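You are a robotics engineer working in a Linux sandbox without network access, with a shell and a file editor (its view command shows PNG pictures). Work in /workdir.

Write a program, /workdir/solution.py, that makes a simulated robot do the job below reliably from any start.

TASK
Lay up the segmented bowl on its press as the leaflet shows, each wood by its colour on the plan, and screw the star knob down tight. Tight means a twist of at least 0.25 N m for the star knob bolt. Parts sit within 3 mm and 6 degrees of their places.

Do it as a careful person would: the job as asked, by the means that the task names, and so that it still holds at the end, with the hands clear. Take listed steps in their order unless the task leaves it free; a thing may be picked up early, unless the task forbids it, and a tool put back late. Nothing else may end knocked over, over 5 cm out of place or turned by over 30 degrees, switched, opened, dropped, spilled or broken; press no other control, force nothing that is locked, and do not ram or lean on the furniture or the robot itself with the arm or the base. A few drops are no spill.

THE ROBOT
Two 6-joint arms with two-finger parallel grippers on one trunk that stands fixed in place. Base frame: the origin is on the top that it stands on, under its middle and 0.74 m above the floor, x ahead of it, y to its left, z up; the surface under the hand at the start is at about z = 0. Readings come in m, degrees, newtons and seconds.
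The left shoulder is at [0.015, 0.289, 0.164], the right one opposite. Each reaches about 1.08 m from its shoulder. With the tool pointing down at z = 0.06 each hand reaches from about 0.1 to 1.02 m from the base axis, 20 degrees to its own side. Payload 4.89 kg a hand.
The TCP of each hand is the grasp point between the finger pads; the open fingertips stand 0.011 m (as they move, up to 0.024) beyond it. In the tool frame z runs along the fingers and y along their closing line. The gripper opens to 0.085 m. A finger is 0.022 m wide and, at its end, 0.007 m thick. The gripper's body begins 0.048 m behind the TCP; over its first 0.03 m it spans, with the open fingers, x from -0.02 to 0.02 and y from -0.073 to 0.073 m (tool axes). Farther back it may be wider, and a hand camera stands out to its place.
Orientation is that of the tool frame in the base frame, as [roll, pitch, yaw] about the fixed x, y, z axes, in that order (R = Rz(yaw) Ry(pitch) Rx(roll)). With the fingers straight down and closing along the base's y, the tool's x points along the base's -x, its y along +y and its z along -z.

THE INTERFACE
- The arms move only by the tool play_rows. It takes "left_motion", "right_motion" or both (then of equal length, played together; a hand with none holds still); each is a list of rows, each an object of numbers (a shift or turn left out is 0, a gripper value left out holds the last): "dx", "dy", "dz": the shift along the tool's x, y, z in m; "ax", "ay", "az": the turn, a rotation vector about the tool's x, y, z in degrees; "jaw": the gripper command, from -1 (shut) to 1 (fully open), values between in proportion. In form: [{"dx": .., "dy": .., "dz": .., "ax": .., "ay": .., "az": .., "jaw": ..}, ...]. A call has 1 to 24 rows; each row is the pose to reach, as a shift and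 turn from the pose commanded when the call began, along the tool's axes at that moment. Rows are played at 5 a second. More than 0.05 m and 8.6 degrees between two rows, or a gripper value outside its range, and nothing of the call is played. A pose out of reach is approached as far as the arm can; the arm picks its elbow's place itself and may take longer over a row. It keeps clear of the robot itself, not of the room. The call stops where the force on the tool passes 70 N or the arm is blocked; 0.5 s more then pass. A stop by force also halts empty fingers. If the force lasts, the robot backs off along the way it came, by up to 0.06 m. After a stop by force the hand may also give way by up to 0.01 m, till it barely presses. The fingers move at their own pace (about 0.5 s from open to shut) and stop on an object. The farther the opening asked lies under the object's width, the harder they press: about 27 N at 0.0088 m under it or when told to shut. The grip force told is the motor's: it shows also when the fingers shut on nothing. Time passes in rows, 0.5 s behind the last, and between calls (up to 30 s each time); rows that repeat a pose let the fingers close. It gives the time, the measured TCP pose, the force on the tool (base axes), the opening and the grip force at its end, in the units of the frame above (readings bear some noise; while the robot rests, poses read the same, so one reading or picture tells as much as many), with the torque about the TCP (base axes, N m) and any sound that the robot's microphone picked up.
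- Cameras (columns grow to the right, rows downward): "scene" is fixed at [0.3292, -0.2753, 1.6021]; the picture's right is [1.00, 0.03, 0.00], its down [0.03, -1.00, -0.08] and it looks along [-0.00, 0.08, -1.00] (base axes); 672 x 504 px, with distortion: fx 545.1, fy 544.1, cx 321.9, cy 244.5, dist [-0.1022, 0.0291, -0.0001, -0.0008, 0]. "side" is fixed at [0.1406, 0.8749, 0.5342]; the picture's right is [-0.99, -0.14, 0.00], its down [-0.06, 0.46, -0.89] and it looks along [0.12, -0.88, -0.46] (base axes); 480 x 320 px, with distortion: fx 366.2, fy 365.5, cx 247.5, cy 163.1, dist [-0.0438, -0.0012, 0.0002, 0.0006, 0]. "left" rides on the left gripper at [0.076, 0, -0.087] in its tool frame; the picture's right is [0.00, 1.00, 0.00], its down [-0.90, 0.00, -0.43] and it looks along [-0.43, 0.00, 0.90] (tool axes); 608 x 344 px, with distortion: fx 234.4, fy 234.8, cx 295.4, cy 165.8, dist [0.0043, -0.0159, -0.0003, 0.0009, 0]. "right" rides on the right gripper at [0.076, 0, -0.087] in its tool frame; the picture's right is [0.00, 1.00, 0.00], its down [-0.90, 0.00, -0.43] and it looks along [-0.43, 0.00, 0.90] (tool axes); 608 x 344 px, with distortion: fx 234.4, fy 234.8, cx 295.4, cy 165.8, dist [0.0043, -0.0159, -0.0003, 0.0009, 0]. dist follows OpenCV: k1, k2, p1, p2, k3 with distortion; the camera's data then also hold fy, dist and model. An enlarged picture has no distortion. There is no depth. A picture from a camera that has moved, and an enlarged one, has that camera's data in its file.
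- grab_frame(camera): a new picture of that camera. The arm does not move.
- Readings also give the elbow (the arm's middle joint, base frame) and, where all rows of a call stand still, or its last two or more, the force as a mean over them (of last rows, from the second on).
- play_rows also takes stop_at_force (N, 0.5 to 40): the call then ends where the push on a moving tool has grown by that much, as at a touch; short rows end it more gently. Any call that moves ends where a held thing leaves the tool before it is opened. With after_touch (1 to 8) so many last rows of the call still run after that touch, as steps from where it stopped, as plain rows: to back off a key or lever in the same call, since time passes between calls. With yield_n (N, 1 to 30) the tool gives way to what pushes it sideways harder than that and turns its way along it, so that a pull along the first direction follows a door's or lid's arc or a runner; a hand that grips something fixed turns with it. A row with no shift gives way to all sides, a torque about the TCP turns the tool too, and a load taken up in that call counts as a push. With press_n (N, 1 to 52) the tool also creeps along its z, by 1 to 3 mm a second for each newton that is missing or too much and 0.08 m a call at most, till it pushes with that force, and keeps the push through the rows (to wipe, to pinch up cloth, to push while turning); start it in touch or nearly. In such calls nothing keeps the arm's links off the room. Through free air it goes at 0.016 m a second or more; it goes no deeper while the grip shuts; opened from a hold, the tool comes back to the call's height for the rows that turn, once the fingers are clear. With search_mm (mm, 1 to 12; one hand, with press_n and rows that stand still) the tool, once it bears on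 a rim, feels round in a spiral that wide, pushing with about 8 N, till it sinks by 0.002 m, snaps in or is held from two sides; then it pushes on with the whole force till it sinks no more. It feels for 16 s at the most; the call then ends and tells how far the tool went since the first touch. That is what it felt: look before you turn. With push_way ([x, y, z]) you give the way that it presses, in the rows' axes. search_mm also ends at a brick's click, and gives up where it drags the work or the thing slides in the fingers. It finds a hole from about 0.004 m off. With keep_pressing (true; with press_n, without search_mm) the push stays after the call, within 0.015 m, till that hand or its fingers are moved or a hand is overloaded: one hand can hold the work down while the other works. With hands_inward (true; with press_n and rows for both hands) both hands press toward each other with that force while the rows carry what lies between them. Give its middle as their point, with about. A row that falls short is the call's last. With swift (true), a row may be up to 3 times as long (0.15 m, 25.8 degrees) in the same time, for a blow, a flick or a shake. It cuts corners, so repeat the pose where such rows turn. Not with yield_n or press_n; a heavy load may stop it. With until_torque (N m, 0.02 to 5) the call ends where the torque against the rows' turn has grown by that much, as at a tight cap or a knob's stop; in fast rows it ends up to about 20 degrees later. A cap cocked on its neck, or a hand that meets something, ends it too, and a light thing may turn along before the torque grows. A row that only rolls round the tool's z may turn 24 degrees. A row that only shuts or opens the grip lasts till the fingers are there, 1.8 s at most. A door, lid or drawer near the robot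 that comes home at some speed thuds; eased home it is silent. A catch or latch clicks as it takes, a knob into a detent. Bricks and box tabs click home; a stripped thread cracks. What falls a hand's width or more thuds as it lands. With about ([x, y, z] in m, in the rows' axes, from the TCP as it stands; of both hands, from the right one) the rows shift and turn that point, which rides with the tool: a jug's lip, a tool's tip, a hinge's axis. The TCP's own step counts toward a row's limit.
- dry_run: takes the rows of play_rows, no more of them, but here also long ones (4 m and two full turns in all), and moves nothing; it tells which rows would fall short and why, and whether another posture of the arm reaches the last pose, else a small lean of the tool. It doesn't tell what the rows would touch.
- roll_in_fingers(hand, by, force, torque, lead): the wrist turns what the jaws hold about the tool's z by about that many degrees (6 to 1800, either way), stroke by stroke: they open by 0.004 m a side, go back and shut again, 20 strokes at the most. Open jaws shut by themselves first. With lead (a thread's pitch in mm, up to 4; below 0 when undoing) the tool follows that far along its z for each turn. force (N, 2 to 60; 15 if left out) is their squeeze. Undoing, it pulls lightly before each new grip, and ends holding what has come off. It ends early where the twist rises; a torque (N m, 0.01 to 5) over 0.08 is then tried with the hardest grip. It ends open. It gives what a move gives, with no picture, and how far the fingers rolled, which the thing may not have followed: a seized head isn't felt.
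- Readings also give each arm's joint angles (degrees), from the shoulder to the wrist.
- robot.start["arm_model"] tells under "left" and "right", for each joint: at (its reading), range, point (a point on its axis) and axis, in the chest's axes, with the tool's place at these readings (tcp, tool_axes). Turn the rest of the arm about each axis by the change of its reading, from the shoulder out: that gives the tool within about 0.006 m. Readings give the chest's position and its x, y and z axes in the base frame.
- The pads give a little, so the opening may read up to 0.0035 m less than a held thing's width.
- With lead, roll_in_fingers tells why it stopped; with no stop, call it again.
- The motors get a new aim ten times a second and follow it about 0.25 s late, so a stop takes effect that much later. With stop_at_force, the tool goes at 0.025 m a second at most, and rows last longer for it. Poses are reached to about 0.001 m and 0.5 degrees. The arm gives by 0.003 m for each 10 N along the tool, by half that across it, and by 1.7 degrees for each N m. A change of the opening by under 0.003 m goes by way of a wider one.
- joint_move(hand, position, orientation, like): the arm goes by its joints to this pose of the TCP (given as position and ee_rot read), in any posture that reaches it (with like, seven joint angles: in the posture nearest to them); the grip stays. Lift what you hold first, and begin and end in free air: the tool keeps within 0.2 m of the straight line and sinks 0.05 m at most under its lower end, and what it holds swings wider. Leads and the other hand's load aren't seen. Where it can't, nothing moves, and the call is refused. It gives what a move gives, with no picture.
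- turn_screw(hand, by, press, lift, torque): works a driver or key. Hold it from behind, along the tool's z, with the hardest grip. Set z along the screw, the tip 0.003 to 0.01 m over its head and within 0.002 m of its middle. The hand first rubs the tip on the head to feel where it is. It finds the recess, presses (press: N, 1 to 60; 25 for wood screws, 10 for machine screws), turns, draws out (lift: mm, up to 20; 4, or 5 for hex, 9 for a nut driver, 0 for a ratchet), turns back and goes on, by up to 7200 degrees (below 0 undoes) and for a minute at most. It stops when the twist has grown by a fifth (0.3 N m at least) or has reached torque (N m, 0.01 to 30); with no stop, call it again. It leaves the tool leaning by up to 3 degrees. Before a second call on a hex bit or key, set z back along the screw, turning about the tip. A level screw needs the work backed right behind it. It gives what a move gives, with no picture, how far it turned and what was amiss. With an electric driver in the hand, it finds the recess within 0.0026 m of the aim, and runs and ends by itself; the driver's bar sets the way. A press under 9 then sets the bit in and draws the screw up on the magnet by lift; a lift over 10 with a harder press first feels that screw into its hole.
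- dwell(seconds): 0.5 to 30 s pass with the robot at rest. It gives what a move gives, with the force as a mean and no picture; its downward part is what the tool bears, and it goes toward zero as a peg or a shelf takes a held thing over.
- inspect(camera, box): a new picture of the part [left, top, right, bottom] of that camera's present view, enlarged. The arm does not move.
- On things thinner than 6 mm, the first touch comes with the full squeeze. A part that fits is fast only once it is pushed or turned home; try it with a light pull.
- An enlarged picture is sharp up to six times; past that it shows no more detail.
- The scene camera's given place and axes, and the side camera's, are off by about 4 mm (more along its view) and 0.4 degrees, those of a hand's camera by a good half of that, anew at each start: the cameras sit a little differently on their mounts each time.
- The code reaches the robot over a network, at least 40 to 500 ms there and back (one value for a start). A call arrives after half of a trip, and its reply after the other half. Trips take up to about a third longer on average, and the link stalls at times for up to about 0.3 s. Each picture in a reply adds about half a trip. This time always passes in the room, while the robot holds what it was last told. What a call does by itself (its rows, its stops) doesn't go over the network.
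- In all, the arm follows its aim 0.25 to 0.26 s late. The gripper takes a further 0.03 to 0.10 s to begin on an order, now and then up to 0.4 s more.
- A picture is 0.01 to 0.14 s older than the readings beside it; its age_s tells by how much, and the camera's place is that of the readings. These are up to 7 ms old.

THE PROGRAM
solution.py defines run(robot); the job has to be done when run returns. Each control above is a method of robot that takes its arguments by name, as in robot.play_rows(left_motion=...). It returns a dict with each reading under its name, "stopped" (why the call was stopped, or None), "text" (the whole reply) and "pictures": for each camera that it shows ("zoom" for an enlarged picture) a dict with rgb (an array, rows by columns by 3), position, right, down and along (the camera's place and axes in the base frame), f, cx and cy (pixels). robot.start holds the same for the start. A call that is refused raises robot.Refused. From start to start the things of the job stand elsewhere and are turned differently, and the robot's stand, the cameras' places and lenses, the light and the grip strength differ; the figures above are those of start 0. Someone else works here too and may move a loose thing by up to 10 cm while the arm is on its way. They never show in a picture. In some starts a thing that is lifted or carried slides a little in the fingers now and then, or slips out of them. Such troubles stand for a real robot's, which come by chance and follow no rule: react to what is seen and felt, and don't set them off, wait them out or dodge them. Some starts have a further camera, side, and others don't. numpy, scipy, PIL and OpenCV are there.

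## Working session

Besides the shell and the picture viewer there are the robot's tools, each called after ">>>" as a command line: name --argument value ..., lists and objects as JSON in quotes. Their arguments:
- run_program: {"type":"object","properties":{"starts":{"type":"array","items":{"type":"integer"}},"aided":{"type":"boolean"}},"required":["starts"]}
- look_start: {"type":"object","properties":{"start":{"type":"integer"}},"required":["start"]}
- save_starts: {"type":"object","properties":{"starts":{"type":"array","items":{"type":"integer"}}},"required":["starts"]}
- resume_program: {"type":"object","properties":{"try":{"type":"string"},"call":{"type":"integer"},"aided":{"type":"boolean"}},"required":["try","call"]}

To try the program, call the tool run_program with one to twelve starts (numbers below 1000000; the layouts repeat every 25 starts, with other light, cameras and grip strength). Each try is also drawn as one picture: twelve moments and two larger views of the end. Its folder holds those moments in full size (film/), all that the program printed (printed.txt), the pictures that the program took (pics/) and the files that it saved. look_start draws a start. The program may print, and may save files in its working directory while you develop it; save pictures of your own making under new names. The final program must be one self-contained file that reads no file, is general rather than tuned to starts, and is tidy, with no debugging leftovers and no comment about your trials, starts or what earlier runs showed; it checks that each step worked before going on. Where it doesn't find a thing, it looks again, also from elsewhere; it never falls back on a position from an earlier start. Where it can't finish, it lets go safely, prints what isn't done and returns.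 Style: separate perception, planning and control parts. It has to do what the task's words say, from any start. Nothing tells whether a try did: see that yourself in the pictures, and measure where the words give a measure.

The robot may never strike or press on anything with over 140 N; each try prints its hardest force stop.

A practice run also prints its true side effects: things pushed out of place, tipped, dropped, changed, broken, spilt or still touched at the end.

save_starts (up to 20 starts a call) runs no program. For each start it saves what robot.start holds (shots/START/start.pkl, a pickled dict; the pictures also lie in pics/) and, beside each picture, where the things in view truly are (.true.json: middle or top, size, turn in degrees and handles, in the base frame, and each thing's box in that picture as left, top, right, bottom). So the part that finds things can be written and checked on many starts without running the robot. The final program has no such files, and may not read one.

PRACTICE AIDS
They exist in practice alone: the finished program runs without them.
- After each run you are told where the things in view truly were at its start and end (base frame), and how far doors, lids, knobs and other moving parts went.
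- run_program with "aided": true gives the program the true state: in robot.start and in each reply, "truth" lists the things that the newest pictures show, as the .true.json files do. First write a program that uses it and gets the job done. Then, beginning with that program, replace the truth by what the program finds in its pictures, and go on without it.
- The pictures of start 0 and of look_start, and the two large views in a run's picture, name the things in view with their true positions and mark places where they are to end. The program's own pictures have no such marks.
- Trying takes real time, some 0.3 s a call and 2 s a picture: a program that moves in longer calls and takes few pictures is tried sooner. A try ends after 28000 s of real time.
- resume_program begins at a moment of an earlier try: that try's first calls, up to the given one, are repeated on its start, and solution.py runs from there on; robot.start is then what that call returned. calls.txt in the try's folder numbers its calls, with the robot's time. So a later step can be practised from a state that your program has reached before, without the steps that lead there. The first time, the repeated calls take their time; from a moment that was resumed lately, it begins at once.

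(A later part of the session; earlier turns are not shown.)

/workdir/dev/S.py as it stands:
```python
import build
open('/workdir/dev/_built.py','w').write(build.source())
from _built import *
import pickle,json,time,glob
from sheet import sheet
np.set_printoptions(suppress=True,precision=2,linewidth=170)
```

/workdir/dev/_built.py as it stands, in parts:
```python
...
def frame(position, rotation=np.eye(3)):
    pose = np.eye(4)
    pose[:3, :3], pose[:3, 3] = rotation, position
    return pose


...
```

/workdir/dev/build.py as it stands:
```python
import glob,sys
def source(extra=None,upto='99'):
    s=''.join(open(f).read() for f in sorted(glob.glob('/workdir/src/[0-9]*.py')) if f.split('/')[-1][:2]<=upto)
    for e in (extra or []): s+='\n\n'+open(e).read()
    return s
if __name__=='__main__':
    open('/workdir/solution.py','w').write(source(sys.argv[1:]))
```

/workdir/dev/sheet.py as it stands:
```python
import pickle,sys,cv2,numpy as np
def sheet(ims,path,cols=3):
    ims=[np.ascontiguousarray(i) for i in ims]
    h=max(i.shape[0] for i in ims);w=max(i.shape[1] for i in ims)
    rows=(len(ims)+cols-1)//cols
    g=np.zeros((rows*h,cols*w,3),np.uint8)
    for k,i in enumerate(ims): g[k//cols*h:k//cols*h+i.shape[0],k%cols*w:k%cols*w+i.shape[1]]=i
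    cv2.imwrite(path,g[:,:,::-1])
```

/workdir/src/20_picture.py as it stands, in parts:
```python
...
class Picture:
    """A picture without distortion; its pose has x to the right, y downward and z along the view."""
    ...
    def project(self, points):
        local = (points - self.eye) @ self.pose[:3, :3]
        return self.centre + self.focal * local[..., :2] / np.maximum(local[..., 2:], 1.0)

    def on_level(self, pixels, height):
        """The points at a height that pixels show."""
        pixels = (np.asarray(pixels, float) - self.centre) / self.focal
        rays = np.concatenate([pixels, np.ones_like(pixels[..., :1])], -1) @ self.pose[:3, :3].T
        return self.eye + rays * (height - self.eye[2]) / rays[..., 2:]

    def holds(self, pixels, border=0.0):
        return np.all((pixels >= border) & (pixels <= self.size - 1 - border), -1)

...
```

>>> run_program --starts '[0,2,3,4,5,7,9,10,11,12,15,19]'

```text
start 0: the program ran to its end; ended at 24 s after 16 calls; force stops 0; side effects: none; picture: runs/009_start0/film.png
truly, at the start (base frame, m): short cream segment middle [0.178, -0.009, 0.016], turned 112.0 degrees; short brown segment middle [0.255, 0.13, 0.016], turned -74.0 degrees; short cream segment middle [0.098, 0.287, 0.016], turned 166.0 degrees; short brown segment middle [0.324, 0.161, 0.016], turned -68.0 degrees; short cream segment middle [0.139, 0.142, 0.016], turned -157.0 degrees; short brown segment middle [0.35, 0.021, 0.016], turned -90.0 degrees; short cream segment middle [0.282, 0.047, 0.016], turned -65.0 degrees; short brown segment middle [0.326, 0.38, 0.016], turned 97.0 degrees; long red segment middle [0.426, 0.053, 0.016], turned -95.0 degrees; long cream segment middle [0.545, 0.101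, 0.011], turned -70.0 degrees; long red segment middle [0.421, 0.236, 0.016], turned -90.0 degrees; long cream segment middle [0.327, 0.247, 0.011], turned -116.0 degrees; long red segment middle [0.555, -0.062, 0.016], turned -82.0 degrees; long cream segment middle [0.47, 0.147, 0.011], turned -91.0 degrees; long red segment middle [0.497, 0.008, 0.016], turned -77.0 degrees; long cream segment middle [0.54, 0.236, 0.011], turned -44.0 degrees
truly, at the end (base frame, m): short cream segment middle [0.178, -0.009, 0.016], turned 112.0 degrees; short brown segment middle [0.255, 0.13, 0.016], turned -74.0 degrees; short cream segment middle [0.098, 0.287, 0.016], turned 166.0 degrees; short brown segment middle [0.324, 0.161, 0.016], turned -68.0 degrees; short cream segment middle [0.139, 0.142, 0.016], turned -157.0 degrees; short brown segment middle [0.35, 0.021, 0.016], turned -90.0 degrees; short cream segment middle [0.282, 0.047, 0.016], turned -65.0 degrees; short brown segment middle [0.326, 0.38, 0.016], turned 97.0 degrees; long red segment middle [0.426, 0.053, 0.016], turned -95.0 degrees; long cream segment middle [0.545, 0.101, 0.011], turned -70.0 degrees; long red segment middle [0.421, 0.236, 0.016], turned -90.0 degrees; long cream segment middle [0.327, 0.247, 0.011], turned -116.0 degrees; long red segment middle [0.555, -0.062, 0.016], turned -82.0 degrees; long cream segment middle [0.47, 0.147, 0.011], turned -91.0 degrees; long red segment middle [0.497, 0.008, 0.016], turned -77.0 degrees; long cream segment middle [0.54, 0.236, 0.011], turned -44.0 degrees
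left [18.9 10.1 86.4 96.4 90.  18.9] [550.  110.5 296.5] [31. 31.]
[[  18.9   10.1   86.4   96.4   90.    18.9]
 [-160.    15.    85.   100.    90.     0. ]]
[-159.7   14.9   84.6   99.7   90.4    0.2] 12.2
right [ 0.8 -8.6 97.5 88.9 90.   0.8] [ 486.6 -279.6  350. ] [31. 31.]
[[   0.8   -8.6   97.5   88.9   90.     0.8]
 [-160.    15.    85.   100.    90.     0. ]]
[-1.599e+02  1.490e+01  8.530e+01  1.005e+02  9.020e+01  1.000e-01] 22.6

start 2: the program ran to its end; ended at 28 s after 16 calls; force stops 0; side effects: none; picture: runs/009_start2/film.png
truly, at the start (base frame, m): short cream segment middle [0.087, 0.162, 0.016], turned 22.0 degrees; short brown segment middle [0.252, 0.201, 0.016], turned 55.0 degrees; short cream segment middle [0.117, 0.292, 0.016], turned -84.0 degrees; short brown segment middle [0.362, 0.24, 0.016], turned -92.0 degrees; short cream segment middle [0.16, 0.197, 0.016], turned -95.0 degrees; short brown segment middle [0.315, 0.17, 0.016], turned -88.0 degrees; short cream segment middle [0.231, 0.071, 0.016], turned -129.0 degrees; long red segment middle [0.42, 0.149, 0.016], turned -93.0 degrees; long cream segment middle [0.531, 0.211, 0.011], turned 151.0 degrees; long red segment middle [0.432, 0.338, 0.016], turned -110.0 degrees; long cream segment middle [0.373, 0.336, 0.011], turned -93.0 degrees; long red segment middle [0.575, 0.128, 0.016], turned -84.0 degrees; long cream segment middle [0.44, 0.24, 0.011], turned -85.0 degrees; long red segment middle [0.52, 0.115, 0.016], turned -82.0 degrees; long cream segment middle [0.556, 0.331, 0.011], turned -141.0 degrees; brown rim ring middle [0.559, -0.259, 0.006], turned 172.0 degrees
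truly, at the end (base frame, m): short cream segment middle [0.087, 0.162, 0.016], turned 22.0 degrees; short brown segment middle [0.252, 0.201, 0.016], turned 55.0 degrees; short cream segment middle [0.117, 0.292, 0.016], turned -84.0 degrees; short brown segment middle [0.362, 0.24, 0.016], turned -92.0 degrees; short cream segment middle [0.16, 0.197, 0.016], turned -95.0 degrees; short brown segment middle [0.315, 0.17, 0.016], turned -88.0 degrees; short cream segment middle [0.231, 0.071, 0.016], turned -129.0 degrees; short brown segment middle [0.188, 0.387, 0.016], turned 56.0 degrees; long red segment middle [0.42, 0.149, 0.016], turned -93.0 degrees; long cream segment middle [0.531, 0.211, 0.011], turned 151.0 degrees; long red segment middle [0.432, 0.338, 0.016], turned -110.0 degrees; long cream segment middle [0.373, 0.336, 0.011], turned -93.0 degrees; long red segment middle [0.575, 0.128, 0.016], turned -84.0 degrees; long cream segment middle [0.44, 0.24, 0.011], turned -85.0 degrees; long red segment middle [0.52, 0.115, 0.016], turned -82.0 degrees; long cream segment middle [0.556, 0.331, 0.011], turned -141.0 degrees
left [-4.4 16.6 81.8 98.3 90.  -4.4] [677.5 332.8 272.3] [31. 31.]
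[[  -4.4   16.6   81.8   98.3   90.    -4.4]
 [-160.    15.    85.   100.    90.     0. ]]
[-160.    15.    85.2  100.6   89.9    0. ] 11.6
right [13.8  4.5 91.5 96.  90.  13.8] [ 536.2 -164.7  305.3] [31. 31.]
[[  13.8    4.5   91.5   96.    90.    13.8]
 [-160.    15.    85.   100.    90.     0. ]]
[-160.1   14.9   84.9   99.8   89.8   -0.4] 25.2

start 3: the program ran to its end; ended at 27 s after 16 calls; force stops 0; side effects: none; picture: runs/009_start3/film.png
truly, at the start (base frame, m): short cream segment middle [0.188, 0.077, 0.016], turned 67.0 degrees; short brown segment middle [0.22, 0.175, 0.016], turned -32.0 degrees; short cream segment middle [0.007, 0.262, 0.016], turned -4.0 degrees; short brown segment middle [0.266, 0.08, 0.016], turned -75.0 degrees; short cream segment middle [0.111, 0.162, 0.016], turned 97.0 degrees; short brown segment middle [0.329, 0.144, 0.016], turned -100.0 degrees; short cream segment middle [0.14, -0.077, 0.016], turned 96.0 degrees; short brown segment middle [0.216, 0.255, 0.016], turned 179.0 degrees; long red segment middle [0.384, 0.097, 0.016], turned -81.0 degrees; long cream segment middle [0.48, 0.193, 0.011], turned 40.0 degrees; long red segment middle [0.382, 0.298, 0.016], turned -88.0 degrees; long cream segment middle [0.311, 0.328, 0.011], turned 112.0 degrees; long red segment middle [0.507, 0.06, 0.016], turned -135.0 degrees; long cream segment middle [0.397, 0.188, 0.011], turned -98.0 degrees; long red segment middle [0.434, 0.08, 0.016], turned -89.0 degrees; long cream segment middle [0.461, 0.313, 0.011], turned 35.0 degrees
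truly, at the end (base frame, m): short cream segment middle [0.188, 0.077, 0.016], turned 67.0 degrees; short brown segment middle [0.22, 0.175, 0.016], turned -32.0 degrees; short cream segment middle [0.007, 0.262, 0.016], turned -4.0 degrees; short brown segment middle [0.266, 0.08, 0.016], turned -75.0 degrees; short cream segment middle [0.111, 0.162, 0.016], turned 97.0 degrees; short brown segment middle [0.329, 0.144, 0.016], turned -100.0 degrees; short cream segment middle [0.14, -0.077, 0.016], turned 96.0 degrees; short brown segment middle [0.216, 0.255, 0.016], turned 179.0 degrees; long red segment middle [0.384, 0.097, 0.016], turned -81.0 degrees; long cream segment middle [0.48, 0.193, 0.011], turned 40.0 degrees; long red segment middle [0.382, 0.298, 0.016], turned -88.0 degrees; long cream segment middle [0.311, 0.328, 0.011], turned 112.0 degrees; long red segment middle [0.507, 0.06, 0.016], turned -135.0 degrees; long cream segment middle [0.397, 0.188, 0.011], turned -98.0 degrees; long red segment middle [0.434, 0.08, 0.016], turned -89.0 degrees; long cream segment middle [0.461, 0.313, 0.011], turned 35.0 degrees
left [11.4  1.7 90.4 92.1 90.  11.4] [528.3 188.9 332.1] [31. 31.]
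[[  11.4    1.7   90.4   92.1   90.    11.4]
 [-160.    15.    85.   100.    90.     0. ]]
[-159.8   15.2   84.7  100.    90.2   -0.3] 13.1
right [11.2  1.6 93.  94.7 89.9 11.2] [ 527.3 -191.   315.3] [31. 31.]
[[  11.2    1.6   93.    94.7   89.9   11.2]
 [-160.    15.    85.   100.    90.     0. ]]
[-159.9   14.7   85.2  100.    90.2    0. ] 24.9

start 4: the program ran to its end; ended at 29 s after 16 calls; force stops 0; side effects: none; picture: runs/009_start4/film.png
truly, at the start (base frame, m): short cream segment middle [0.122, 0.042, 0.016], turned 74.0 degrees; short brown segment middle [0.313, 0.25, 0.016], turned -93.0 degrees; short cream segment middle [0.089, 0.273, 0.016], turned 108.0 degrees; short brown segment middle [0.248, 0.225, 0.016], turned -86.0 degrees; short cream segment middle [0.165, 0.216, 0.016], turned -145.0 degrees; short brown segment middle [0.311, 0.131, 0.016], turned -133.0 degrees; short cream segment middle [0.234, 0.081, 0.016], turned -67.0 degrees; short brown segment middle [0.28, 0.363, 0.016], turned -121.0 degrees; long red segment middle [0.401, 0.147, 0.016], turned -81.0 degrees; long cream segment middle [0.533, 0.249, 0.011], turned -55.0 degrees; long red segment middle [0.434, 0.335, 0.016], turned -98.0 degrees; long cream segment middle [0.359, 0.355, 0.011], turned -100.0 degrees; long red segment middle [0.511, 0.065, 0.016], turned -157.0 degrees; long cream segment middle [0.457, 0.246, 0.011], turned -92.0 degrees; long red segment middle [0.494, 0.154, 0.016], turned -103.0 degrees; long cream segment middle [0.531, 0.379, 0.011], turned -114.0 degrees
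truly, at the end (base frame, m): short cream segment middle [0.122, 0.042, 0.016], turned 74.0 degrees; short brown segment middle [0.313, 0.25, 0.016], turned -93.0 degrees; short cream segment middle [0.089, 0.273, 0.016], turned 108.0 degrees; short brown segment middle [0.248, 0.225, 0.016], turned -86.0 degrees; short cream segment middle [0.165, 0.216, 0.016], turned -145.0 degrees; short brown segment middle [0.311, 0.131, 0.016], turned -133.0 degrees; short cream segment middle [0.234, 0.081, 0.016], turned -67.0 degrees; short brown segment middle [0.28, 0.363, 0.016], turned -121.0 degrees; long red segment middle [0.401, 0.147, 0.016], turned -81.0 degrees; long cream segment middle [0.533, 0.249, 0.011], turned -55.0 degrees; long red segment middle [0.434, 0.335, 0.016], turned -98.0 degrees; long cream segment middle [0.359, 0.355, 0.011], turned -100.0 degrees; long red segment middle [0.511, 0.065, 0.016], turned -157.0 degrees; long cream segment middle [0.457, 0.246, 0.011], turned -92.0 degrees; long red segment middle [0.494, 0.154, 0.016], turned -103.0 degrees; long cream segment middle [0.531, 0.379, 0.011], turned -114.0 degrees
left [ 10.1   1.6 100.8 102.4  90.   10.1] [523.7 201.1 262.3] [31. 31.]
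[[  10.1    1.6  100.8  102.4   90.    10.1]
 [-160.    15.    85.   100.    90.     0. ]]
[-159.9   14.4   85.8  100.7   90.1    0. ] 12.0
right [ 6.  12.1 79.6 91.7 90.   6. ] [ 623.4 -225.8  326.3] [31. 31.]
[[   6.    12.1   79.6   91.7   90.     6. ]
 [-160.    15.    85.   100.    90.     0. ]]
[-159.9   15.1   86.   100.9   90.     0. ] 25.6

start 5: the program ran to its end; ended at 30 s after 16 calls; force stops 0; side effects: none; picture: runs/009_start5/film.png
truly, at the start (base frame, m): short cream segment middle [0.1, 0.03, 0.016], turned 57.0 degrees; short brown segment middle [0.313, 0.259, 0.016], turned -76.0 degrees; short cream segment middle [0.086, 0.229, 0.016], turned 160.0 degrees; short brown segment middle [0.376, 0.248, 0.016], turned -91.0 degrees; short cream segment middle [0.261, 0.184, 0.016], turned 177.0 degrees; short brown segment middle [0.363, 0.16, 0.016], turned -107.0 degrees; short cream segment middle [0.262, 0.122, 0.016], turned 147.0 degrees; short brown segment middle [0.238, 0.399, 0.016], turned -123.0 degrees; long red segment middle [0.436, 0.13, 0.016], turned -99.0 degrees; long cream segment middle [0.54, 0.268, 0.011], turned 123.0 degrees; long red segment middle [0.42, 0.444, 0.016], turned 70.0 degrees; long cream segment middle [0.348, 0.368, 0.011], turned -109.0 degrees; long red segment middle [0.556, 0.151, 0.016], turned 95.0 degrees; long cream segment middle [0.441, 0.242, 0.011], turned -115.0 degrees; long red segment middle [0.577, 0.054, 0.016], turned -90.0 degrees; long cream segment middle [0.443, 0.35, 0.011], turned 92.0 degrees
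truly, at the end (base frame, m): short cream segment middle [0.1, 0.03, 0.016], turned 57.0 degrees; short brown segment middle [0.313, 0.259, 0.016], turned -76.0 degrees; short cream segment middle [0.086, 0.229, 0.016], turned 160.0 degrees; short brown segment middle [0.376, 0.248, 0.016], turned -91.0 degrees; short cream segment middle [0.261, 0.184, 0.016], turned 177.0 degrees; short brown segment middle [0.363, 0.16, 0.016], turned -107.0 degrees; short cream segment middle [0.262, 0.122, 0.016], turned 147.0 degrees; short brown segment middle [0.238, 0.399, 0.016], turned -123.0 degrees; long red segment middle [0.436, 0.13, 0.016], turned -99.0 degrees; long cream segment middle [0.54, 0.268, 0.011], turned 123.0 degrees; long red segment middle [0.42, 0.444, 0.016], turned 70.0 degrees; long cream segment middle [0.348, 0.368, 0.011], turned -109.0 degrees; long red segment middle [0.556, 0.151, 0.016], turned 95.0 degrees; long cream segment middle [0.441, 0.242, 0.011], turned -115.0 degrees; long red segment middle [0.577, 0.054, 0.016], turned -90.0 degrees; long cream segment middle [0.443, 0.35, 0.011], turned 92.0 degrees
left [10.4  0.7 89.8 90.5 90.  10.4] [525.1 198.1 343.2] [31. 31.]
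[[  10.4    0.7   89.8   90.5   90.    10.4]
 [-160.    15.    85.   100.    90.     0. ]]
[-159.9   14.9   84.9   99.7   90.3    0.5] 12.3
right [ 15.6   7.   93.7 100.8  90.   15.6] [ 541.6 -146.4  270.7] [31. 31.]
[[  15.6    7.    93.7  100.8   90.    15.6]
 [-160.    15.    85.   100.    90.     0. ]]
[-159.9   14.6   85.5  100.6   90.1   -0.2] 25.1

start 7: the program ran to its end; ended at 25 s after 16 calls; force stops 0; side effects: none; picture: runs/009_start7/film.png
truly, at the start (base frame, m): short cream segment middle [0.168, 0.036, 0.016], turned 123.0 degrees; short brown segment middle [0.183, 0.209, 0.016], turned -116.0 degrees; short cream segment middle [0.195, 0.368, 0.016], turned 170.0 degrees; short brown segment middle [0.309, 0.198, 0.016], turned -169.0 degrees; short cream segment middle [0.096, 0.284, 0.016], turned 148.0 degrees; short brown segment middle [0.331, 0.117, 0.016], turned -90.0 degrees; short cream segment middle [0.255, 0.081, 0.016], turned -116.0 degrees; short brown segment middle [0.274, 0.283, 0.016], turned -87.0 degrees; long red segment middle [0.385, 0.107, 0.016], turned -98.0 degrees; long cream segment middle [0.442, 0.167, 0.011], turned -90.0 degrees; long red segment middle [0.4, 0.422, 0.016], turned 143.0 degrees; long cream segment middle [0.347, 0.303, 0.011], turned 49.0 degrees; long red segment middle [0.511, 0.164, 0.016], turned 143.0 degrees; long cream segment middle [0.378, 0.196, 0.011], turned -89.0 degrees; long red segment middle [0.513, 0.052, 0.016], turned -61.0 degrees; long cream segment middle [0.448, 0.302, 0.011], turned -103.0 degrees
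truly, at the end (base frame, m): short cream segment middle [0.168, 0.036, 0.016], turned 123.0 degrees; short brown segment middle [0.183, 0.209, 0.016], turned -116.0 degrees; short cream segment middle [0.195, 0.368, 0.016], turned 170.0 degrees; short brown segment middle [0.309, 0.198, 0.016], turned -169.0 degrees; short cream segment middle [0.096, 0.284, 0.016], turned 148.0 degrees; short brown segment middle [0.331, 0.117, 0.016], turned -90.0 degrees; short cream segment middle [0.255, 0.081, 0.016], turned -116.0 degrees; short brown segment middle [0.274, 0.283, 0.016], turned -87.0 degrees; long red segment middle [0.385, 0.107, 0.016], turned -98.0 degrees; long cream segment middle [0.442, 0.167, 0.011], turned -90.0 degrees; long red segment middle [0.4, 0.422, 0.016], turned 143.0 degrees; long cream segment middle [0.347, 0.303, 0.011], turned 49.0 degrees; long red segment middle [0.511, 0.164, 0.016], turned 143.0 degrees; long cream segment middle [0.378, 0.196, 0.011], turned -89.0 degrees; long red segment middle [0.513, 0.052, 0.016], turned -61.0 degrees; long cream segment middle [0.448, 0.302, 0.011], turned -103.0 degrees
left [-10.1   9.8  81.   90.8  90.  -10.2] [639.4 387.2 334.9] [31. 31.]
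[[ -10.1    9.8   81.    90.8   90.   -10.2]
 [-160.    15.    85.   100.    90.     0. ]]
[-160.2   15.    85.   100.1   89.8    0. ] 12.4
right [-0.6 16.9 80.3 97.2 90.  -0.6] [ 673.8 -292.8  279.7] [31. 31.]
[[  -0.6   16.9   80.3   97.2   90.    -0.6]
 [-160.    15.    85.   100.    90.     0. ]]
[-1.599e+02  1.490e+01  8.470e+01  9.990e+01  9.040e+01 -1.000e-01] 24.2

start 9: the program ran to its end; ended at 30 s after 16 calls; force stops 0; side effects: none; picture: runs/009_start9/film.png
truly, at the start (base frame, m): short cream segment middle [0.177, 0.002, 0.016], turned -98.0 degrees; short brown segment middle [0.301, 0.246, 0.016], turned -67.0 degrees; short cream segment middle [0.175, 0.186, 0.016], turned -80.0 degrees; short brown segment middle [0.375, 0.227, 0.016], turned -91.0 degrees; short cream segment middle [0.224, 0.273, 0.016], turned -61.0 degrees; short brown segment middle [0.385, 0.123, 0.016], turned -85.0 degrees; short cream segment middle [0.28, 0.102, 0.016], turned -10.0 degrees; short brown segment middle [0.225, 0.438, 0.016], turned -63.0 degrees; long red segment middle [0.465, 0.134, 0.016], turned -60.0 degrees; long cream segment middle [0.475, 0.241, 0.011], turned -91.0 degrees; long red segment middle [0.365, 0.452, 0.016], turned 124.0 degrees; long cream segment middle [0.368, 0.338, 0.011], turned -75.0 degrees; long red segment middle [0.561, 0.199, 0.016], turned -39.0 degrees; long cream segment middle [0.426, 0.222, 0.011], turned -93.0 degrees; long red segment middle [0.548, 0.102, 0.016], turned -65.0 degrees; long cream segment middle [0.491, 0.343, 0.011], turned -150.0 degrees
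truly, at the end (base frame, m): short cream segment middle [0.177, 0.002, 0.016], turned -98.0 degrees; short brown segment middle [0.301, 0.246, 0.016], turned -67.0 degrees; short cream segment middle [0.175, 0.186, 0.016], turned -80.0 degrees; short brown segment middle [0.375, 0.227, 0.016], turned -91.0 degrees; short cream segment middle [0.224, 0.273, 0.016], turned -61.0 degrees; short brown segment middle [0.385, 0.123, 0.016], turned -85.0 degrees; short cream segment middle [0.28, 0.102, 0.016], turned -10.0 degrees; short brown segment middle [0.225, 0.438, 0.016], turned -63.0 degrees; long red segment middle [0.465, 0.134, 0.016], turned -60.0 degrees; long cream segment middle [0.475, 0.241, 0.011], turned -91.0 degrees; long red segment middle [0.365, 0.452, 0.016], turned 124.0 degrees; long cream segment middle [0.368, 0.338, 0.011], turned -75.0 degrees; long red segment middle [0.561, 0.199, 0.016], turned -39.0 degrees; long cream segment middle [0.426, 0.222, 0.011], turned -93.0 degrees; long red segment middle [0.548, 0.102, 0.016], turned -65.0 degrees; long cream segment middle [0.491, 0.343, 0.011], turned -150.0 degrees
left [-6.2 12.7 86.4 99.  90.  -6.2] [651.5 349.5 275.1] [31. 31.]
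[[  -6.2   12.7   86.4   99.    90.    -6.2]
 [-160.    15.    85.   100.    90.     0. ]]
[-160.    15.    84.8   99.8   90.     0.2] 11.9
right [ 16.8   8.5  93.1 101.7  90.   16.8] [ 544.7 -133.1  263.4] [31. 31.]
[[  16.8    8.5   93.1  101.7   90.    16.8]
 [-160.    15.    85.   100.    90.     0. ]]
[-160.    15.2   84.8  100.2   90.    -0.3] 26.1

start 10: the program ran to its end; ended at 31 s after 16 calls; force stops 0; side effects: none; picture: runs/009_start10/film.png
truly, at the start (base frame, m): short cream segment middle [0.143, 0.078, 0.016], turned 47.0 degrees; short brown segment middle [0.218, 0.213, 0.016], turned -95.0 degrees; short cream segment middle [0.161, 0.324, 0.016], turned -65.0 degrees; short brown segment middle [0.346, 0.256, 0.016], turned -67.0 degrees; short cream segment middle [0.149, 0.174, 0.016], turned 95.0 degrees; short brown segment middle [0.33, 0.12, 0.016], turned 77.0 degrees; short cream segment middle [0.236, 0.092, 0.016], turned 40.0 degrees; short brown segment middle [0.275, 0.342, 0.016], turned -62.0 degrees; long red segment middle [0.428, 0.145, 0.016], turned -94.0 degrees; long cream segment middle [0.564, 0.249, 0.011], turned 35.0 degrees; long red segment middle [0.427, 0.353, 0.016], turned -83.0 degrees; long cream segment middle [0.37, 0.346, 0.011], turned -79.0 degrees; long red segment middle [0.557, 0.01, 0.016], turned -96.0 degrees; long cream segment middle [0.451, 0.25, 0.011], turned -69.0 degrees; long red segment middle [0.525, 0.106, 0.016], turned -107.0 degrees; long cream segment middle [0.545, 0.365, 0.011], turned -105.0 degrees
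truly, at the end (base frame, m): short cream segment middle [0.143, 0.078, 0.016], turned 47.0 degrees; short brown segment middle [0.218, 0.213, 0.016], turned -95.0 degrees; short cream segment middle [0.161, 0.324, 0.016], turned -65.0 degrees; short brown segment middle [0.346, 0.256, 0.016], turned -67.0 degrees; short cream segment middle [0.149, 0.174, 0.016], turned 95.0 degrees; short brown segment middle [0.33, 0.12, 0.016], turned 77.0 degrees; short cream segment middle [0.236, 0.092, 0.016], turned 40.0 degrees; short brown segment middle [0.275, 0.342, 0.016], turned -62.0 degrees; long red segment middle [0.428, 0.145, 0.016], turned -94.0 degrees; long cream segment middle [0.564, 0.249, 0.011], turned 35.0 degrees; long red segment middle [0.427, 0.353, 0.016], turned -83.0 degrees; long cream segment middle [0.37, 0.346, 0.011], turned -79.0 degrees; long red segment middle [0.557, 0.01, 0.016], turned -96.0 degrees; long cream segment middle [0.451, 0.25, 0.011], turned -69.0 degrees; long red segment middle [0.525, 0.106, 0.016], turned -107.0 degrees; long cream segment middle [0.545, 0.365, 0.011], turned -105.0 degrees
left [11.3  1.7 92.4 94.1 90.  11.2] [527.9 190.1 318.7] [31. 31.]
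[[  11.3    1.7   92.4   94.1   90.    11.2]
 [-160.    15.    85.   100.    90.     0. ]]
[-1.598e+02  1.490e+01  8.510e+01  1.000e+02  9.020e+01  1.000e-01] 12.3
right [1.000e-01 4.800e+00 9.670e+01 1.015e+02 9.000e+01 1.000e-01] [ 579.1 -285.   267.4] [31. 31.]
[[ 1.000e-01  4.800e+00  9.670e+01  1.015e+02  9.000e+01  1.000e-01]
 [-1.600e+02  1.500e+01  8.500e+01  1.000e+02  9.000e+01  0.000e+00]]
[-1.597e+02  1.480e+01  8.500e+01  1.002e+02  9.020e+01 -1.000e-01] 25.9

start 11: the program ran to its end; ended at 30 s after 15 calls; force stops 0; side effects: none; picture: runs/009_start11/film.png
truly, at the start (base frame, m): short cream segment middle [0.191, 0.11, 0.016], turned -157.0 degrees; short brown segment middle [0.23, 0.27, 0.016], turned -83.0 degrees; short cream segment middle [0.266, 0.53, 0.016], turned -48.0 degrees; short brown segment middle [0.335, 0.36, 0.016], turned -77.0 degrees; short cream segment middle [0.116, 0.238, 0.016], turned 114.0 degrees; short brown segment middle [0.304, 0.237, 0.016], turned -101.0 degrees; short cream segment middle [0.191, 0.188, 0.016], turned -88.0 degrees; short brown segment middle [0.189, 0.403, 0.016], turned -124.0 degrees; long red segment middle [0.426, 0.257, 0.016], turned -94.0 degrees; long cream segment middle [0.489, 0.221, 0.011], turned -88.0 degrees; long red segment middle [0.438, 0.443, 0.016], turned -92.0 degrees; long cream segment middle [0.487, 0.348, 0.011], turned -81.0 degrees; long red segment middle [0.556, 0.079, 0.016], turned -33.0 degrees; long cream segment middle [0.428, 0.353, 0.011], turned -77.0 degrees; long red segment middle [0.553, 0.172, 0.016], turned -89.0 degrees; long cream segment middle [0.518, 0.487, 0.011], turned -124.0 degrees
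truly, at the end (base frame, m): short cream segment middle [0.191, 0.11, 0.016], turned -157.0 degrees; short brown segment middle [0.23, 0.27, 0.016], turned -83.0 degrees; short cream segment middle [0.266, 0.53, 0.016], turned -48.0 degrees; short brown segment middle [0.335, 0.36, 0.016], turned -77.0 degrees; short cream segment middle [0.116, 0.238, 0.016], turned 114.0 degrees; short brown segment middle [0.304, 0.237, 0.016], turned -101.0 degrees; short cream segment middle [0.191, 0.188, 0.016], turned -88.0 degrees; short brown segment middle [0.189, 0.403, 0.016], turned -124.0 degrees; long red segment middle [0.426, 0.257, 0.016], turned -94.0 degrees; long cream segment middle [0.489, 0.221, 0.011], turned -88.0 degrees; long red segment middle [0.438, 0.443, 0.016], turned -92.0 degrees; long cream segment middle [0.487, 0.348, 0.011], turned -81.0 degrees; long red segment middle [0.556, 0.079, 0.016], turned -33.0 degrees; long cream segment middle [0.428, 0.353, 0.011], turned -77.0 degrees; long red segment middle [0.553, 0.172, 0.016], turned -89.0 degrees; long cream segment middle [0.518, 0.487, 0.011], turned -124.0 degrees
left [ -6.  -14.7 103.   88.3  90.   -6. ] [456.  326.9 344.4] [31. 31.]
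[[  -6.   -14.7  103.    88.3   90.    -6. ]
 [-160.    15.    85.   100.    90.     0. ]]
[-160.2   14.9   85.6  100.6   89.7    0. ] 11.3
right [21.2 12.3 78.2 90.6 90.  21.2] [554.8 -84.3 333.8] [31. 31.]
[[  21.2   12.3   78.2   90.6   90.    21.2]
 [-160.    15.    85.   100.    90.     0. ]]
[-1.60e+02  1.51e+01  8.47e+01  9.98e+01  9.01e+01 -1.00e-01] 26.0

start 12: the program ran to its end; ended at 25 s after 15 calls; force stops 0; side effects: none; picture: runs/009_start12/film.png
truly, at the start (base frame, m): short cream segment middle [0.164, 0.152, 0.016], turned -91.0 degrees; short brown segment middle [0.3, 0.227, 0.016], turned -67.0 degrees; short cream segment middle [0.158, 0.245, 0.016], turned -64.0 degrees; short brown segment middle [0.485, 0.179, 0.016], turned -83.0 degrees; short cream segment middle [0.23, 0.269, 0.016], turned 80.0 degrees; short brown segment middle [0.268, 0.117, 0.016], turned -96.0 degrees; short cream segment middle [0.237, 0.042, 0.016], turned -38.0 degrees; short brown segment middle [0.235, 0.372, 0.016], turned -66.0 degrees; long red segment middle [0.424, 0.151, 0.016], turned -73.0 degrees; long cream segment middle [0.566, 0.244, 0.011], turned -74.0 degrees; long red segment middle [0.415, 0.358, 0.016], turned -92.0 degrees; long cream segment middle [0.361, 0.341, 0.011], turned -103.0 degrees; long red segment middle [0.519, 0.041, 0.016], turned 132.0 degrees; long cream segment middle [0.419, 0.25, 0.011], turned -89.0 degrees; long red segment middle [0.554, 0.153, 0.016], turned -106.0 degrees; long cream segment middle [0.493, 0.379, 0.011], turned 121.0 degrees
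truly, at the end (base frame, m): short cream segment middle [0.164, 0.152, 0.016], turned -91.0 degrees; short brown segment middle [0.3, 0.227, 0.016], turned -67.0 degrees; short cream segment middle [0.158, 0.245, 0.016], turned -64.0 degrees; short brown segment middle [0.485, 0.179, 0.016], turned -83.0 degrees; short cream segment middle [0.23, 0.269, 0.016], turned 80.0 degrees; short brown segment middle [0.268, 0.117, 0.016], turned -96.0 degrees; short cream segment middle [0.237, 0.042, 0.016], turned -38.0 degrees; short brown segment middle [0.235, 0.372, 0.016], turned -66.0 degrees; long red segment middle [0.424, 0.151, 0.016], turned -73.0 degrees; long cream segment middle [0.566, 0.244, 0.011], turned -74.0 degrees; long red segment middle [0.415, 0.358, 0.016], turned -92.0 degrees; long cream segment middle [0.361, 0.341, 0.011], turned -103.0 degrees; long red segment middle [0.519, 0.041, 0.016], turned 132.0 degrees; long cream segment middle [0.419, 0.25, 0.011], turned -89.0 degrees; long red segment middle [0.554, 0.153, 0.016], turned -106.0 degrees; long cream segment middle [0.493, 0.379, 0.011], turned 121.0 degrees
left [ -4.9  -4.7 106.8 102.2  90.   -4.9] [518.5 324.6 263. ] [31. 31.]
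[[  -4.9   -4.7  106.8  102.2   90.    -4.9]
 [-160.    15.    85.   100.    90.     0. ]]
[-1.60e+02  1.53e+01  8.44e+01  9.96e+01  9.00e+01  1.00e-01] 10.0
right [14.3  4.7 85.6 90.3 90.  14.2] [ 537.4 -160.5  343.1] [31. 31.]
[[  14.3    4.7   85.6   90.3   90.    14.2]
 [-160.    15.    85.   100.    90.     0. ]]
[-1.601e+02  1.490e+01  8.560e+01  1.004e+02  8.950e+01  1.000e-01] 23.6

start 15: the program ran to its end; ended at 35 s after 15 calls; force stops 0; side effects: none; picture: runs/009_start15/film.png
truly, at the start (base frame, m): short cream segment middle [0.209, -0.074, 0.016], turned 114.0 degrees; short brown segment middle [0.268, 0.203, 0.016], turned -84.0 degrees; short cream segment middle [0.162, 0.3, 0.016], turned 44.0 degrees; short brown segment middle [0.327, 0.157, 0.016], turned -77.0 degrees; short cream segment middle [0.067, 0.093, 0.016], turned -160.0 degrees; short brown segment middle [0.379, 0.045, 0.016], turned -112.0 degrees; short cream segment middle [0.28, 0.06, 0.016], turned -69.0 degrees; short brown segment middle [0.312, 0.37, 0.016], turned -70.0 degrees; long red segment middle [0.525, -0.059, 0.016], turned -62.0 degrees; long cream segment middle [0.512, 0.16, 0.011], turned -75.0 degrees; long red segment middle [0.43, 0.274, 0.016], turned 78.0 degrees; long cream segment middle [0.37, 0.245, 0.011], turned -102.0 degrees; long red segment middle [0.579, 0.09, 0.016], turned 103.0 degrees; long cream segment middle [0.441, 0.136, 0.011], turned -91.0 degrees; long red segment middle [0.471, 0.041, 0.016], turned -76.0 degrees; long cream segment middle [0.448, 0.385, 0.011], turned -105.0 degrees
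truly, at the end (base frame, m): short cream segment middle [0.209, -0.074, 0.016], turned 114.0 degrees; short brown segment middle [0.268, 0.203, 0.016], turned -84.0 degrees; short cream segment middle [0.162, 0.3, 0.016], turned 44.0 degrees; short brown segment middle [0.327, 0.157, 0.016], turned -77.0 degrees; short cream segment middle [0.067, 0.093, 0.016], turned -160.0 degrees; short brown segment middle [0.379, 0.045, 0.016], turned -112.0 degrees; short cream segment middle [0.28, 0.06, 0.016], turned -69.0 degrees; short brown segment middle [0.312, 0.37, 0.016], turned -70.0 degrees; long red segment middle [0.525, -0.059, 0.016], turned -62.0 degrees; long cream segment middle [0.512, 0.16, 0.011], turned -75.0 degrees; long red segment middle [0.43, 0.274, 0.016], turned 78.0 degrees; long cream segment middle [0.37, 0.245, 0.011], turned -102.0 degrees; long red segment middle [0.579, 0.09, 0.016], turned 103.0 degrees; long cream segment middle [0.441, 0.136, 0.011], turned -91.0 degrees; long red segment middle [0.471, 0.041, 0.016], turned -76.0 degrees; long cream segment middle [0.448, 0.385, 0.011], turned -105.0 degrees
left [14.7 17.5 81.8 99.3 90.  14.7] [620.8 134.3 263.9] [31. 31.]
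[[  14.7          17.5          81.8          99.3          90.
    14.7       ]
 [  14.7          16.78792077   74.5403311    91.32825187   90.
    14.7       ]
 [-160.           14.20618586   77.87021974   92.07640561   90.
     0.        ]
 [-160.           15.           85.          100.           90.
     0.        ]]
[-1.601e+02  1.470e+01  8.540e+01  1.003e+02  9.000e+01  1.000e-01] 16.5
right [-13.   -9.2 102.5  93.4  90.1 -13. ] [ 502.8 -385.3  319. ] [31. 31.]
[[ -13.    -9.2  102.5   93.4   90.1  -13. ]
 [-160.    15.    85.   100.    90.     0. ]]
[-1.601e+02  1.480e+01  8.490e+01  9.980e+01  9.010e+01  1.000e-01] 28.0

start 19: the program ran to its end; ended at 26 s after 15 calls; force stops 0; side effects: none; picture: runs/009_start19/film.png
truly, at the start (base frame, m): short cream segment middle [0.145, 0.045, 0.016], turned -10.0 degrees; short brown segment middle [0.206, 0.233, 0.016], turned -107.0 degrees; short cream segment middle [0.216, 0.412, 0.016], turned 130.0 degrees; short brown segment middle [0.275, 0.186, 0.016], turned -122.0 degrees; short cream segment middle [0.117, 0.287, 0.016], turned -84.0 degrees; short brown segment middle [0.356, 0.145, 0.016], turned -81.0 degrees; short cream segment middle [0.267, 0.104, 0.016], turned -85.0 degrees; short brown segment middle [0.331, 0.49, 0.016], turned -32.0 degrees; long red segment middle [0.437, 0.155, 0.016], turned -93.0 degrees; long cream segment middle [0.488, 0.241, 0.011], turned -92.0 degrees; long red segment middle [0.49, 0.476, 0.016], turned -179.0 degrees; long cream segment middle [0.369, 0.364, 0.011], turned 172.0 degrees; long red segment middle [0.562, 0.191, 0.016], turned 31.0 degrees; long cream segment middle [0.425, 0.249, 0.011], turned -93.0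 degrees; long red segment middle [0.531, 0.092, 0.016], turned -123.0 degrees; long cream segment middle [0.5, 0.393, 0.011], turned -82.0 degrees
truly, at the end (base frame, m): short cream segment middle [0.145, 0.045, 0.016], turned -10.0 degrees; short brown segment middle [0.206, 0.233, 0.016], turned -107.0 degrees; short cream segment middle [0.216, 0.412, 0.016], turned 130.0 degrees; short brown segment middle [0.275, 0.186, 0.016], turned -122.0 degrees; short cream segment middle [0.117, 0.287, 0.016], turned -84.0 degrees; short brown segment middle [0.356, 0.145, 0.016], turned -81.0 degrees; short cream segment middle [0.267, 0.104, 0.016], turned -85.0 degrees; short brown segment middle [0.331, 0.49, 0.016], turned -32.0 degrees; long red segment middle [0.437, 0.155, 0.016], turned -93.0 degrees; long cream segment middle [0.488, 0.241, 0.011], turned -92.0 degrees; long red segment middle [0.49, 0.476, 0.016], turned -179.0 degrees; long cream segment middle [0.369, 0.364, 0.011], turned 172.0 degrees; long red segment middle [0.562, 0.191, 0.016], turned 31.0 degrees; long cream segment middle [0.425, 0.249, 0.011], turned -93.0 degrees; long red segment middle [0.531, 0.092, 0.016], turned -123.0 degrees; long cream segment middle [0.5, 0.393, 0.011], turned -82.0 degrees
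left [-9.8 -3.8 93.6 89.8 90.  -9.8] [540.1 367.2 347.4] [31. 31.]
[[  -9.8   -3.8   93.6   89.8   90.    -9.8]
 [-160.    15.    85.   100.    90.     0. ]]
[-1.602e+02  1.490e+01  8.500e+01  9.980e+01  9.030e+01 -1.000e-01] 10.0
right [12.8  3.1 87.  90.1 90.  12.8] [ 532.8 -175.4  345.6] [31. 31.]
[[  12.8    3.1   87.    90.1   90.    12.8]
 [-160.    15.    85.   100.    90.     0. ]]
[-160.3   14.6   85.6  100.2   89.5   -0.2] 23.4
```

```bash
ls /workdir/runs
```

```text
002_start1
003_start1
004_start1
005_start1
006_start1
007_start1
008_start1
009_start0
009_start10
009_start11
009_start12
009_start15
009_start19
009_start2
009_start3
009_start4
009_start5
009_start7
009_start9
```

```bash
cd /workdir/src; cat >> 20_picture.py <<'EOF'


def top_view(pictures, x_range, y_range, scale):
    """Pictures from one place, redrawn as one view straight down, scale pixels to the mm of table.

    What none of them shows is black.
    """
    eye = pictures[0].eye
    size = int((x_range[1] - x_range[0]) * scale), int((y_range[1] - y_range[0]) * scale)
    view = Picture(np.zeros((size[1], size[0], 3), np.uint8), frame(eye, np.diag([1.0, -1, -1])), scale * eye[2],
                   (scale * (eye[0] - x_range[0]), scale * (y_range[1] - eye[1])))
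    points = view.on_level(np.dstack(np.meshgrid(np.arange(size[0]), np.arange(size[1]))), 0.0)
    for picture in pictures:
        pixels = picture.project(points).astype(np.float32)
        shown = picture.holds(pixels, 2)
        view.rgb[shown] = np.maximum(cv2.remap(picture.rgb, pixels, None, cv2.INTER_LINEAR)[shown], 1)
    return view
EOF
cd ../dev; cat > v1.py <<'EOF'
from S import *
ims=[]
for i in [0,2,3,4,5,7,9,10,11,12,15,19]:
    d=pickle.load(open(f'../runs/009_start{i}/survey.pkl','rb'));tiles=[Picture(*t) for t in d['tiles']]
    v=top_view(tiles,(-100,850),(-750,650),1.0)
    im=np.ascontiguousarray(cv2.resize(v.rgb,None,fx=.47,fy=.47,interpolation=cv2.INTER_AREA).swapaxes(0,1)[::-1]);cv2.putText(im,str(i),(10,30),0,1,(255,0,0),2);ims.append(im)
    if i==5: cv2.imwrite('b.png',v.rgb.swapaxes(0,1)[::-1,:,::-1])
sheet(ims,'a.png',3)
EOF
python v1.py
```

```text
(no output)
```

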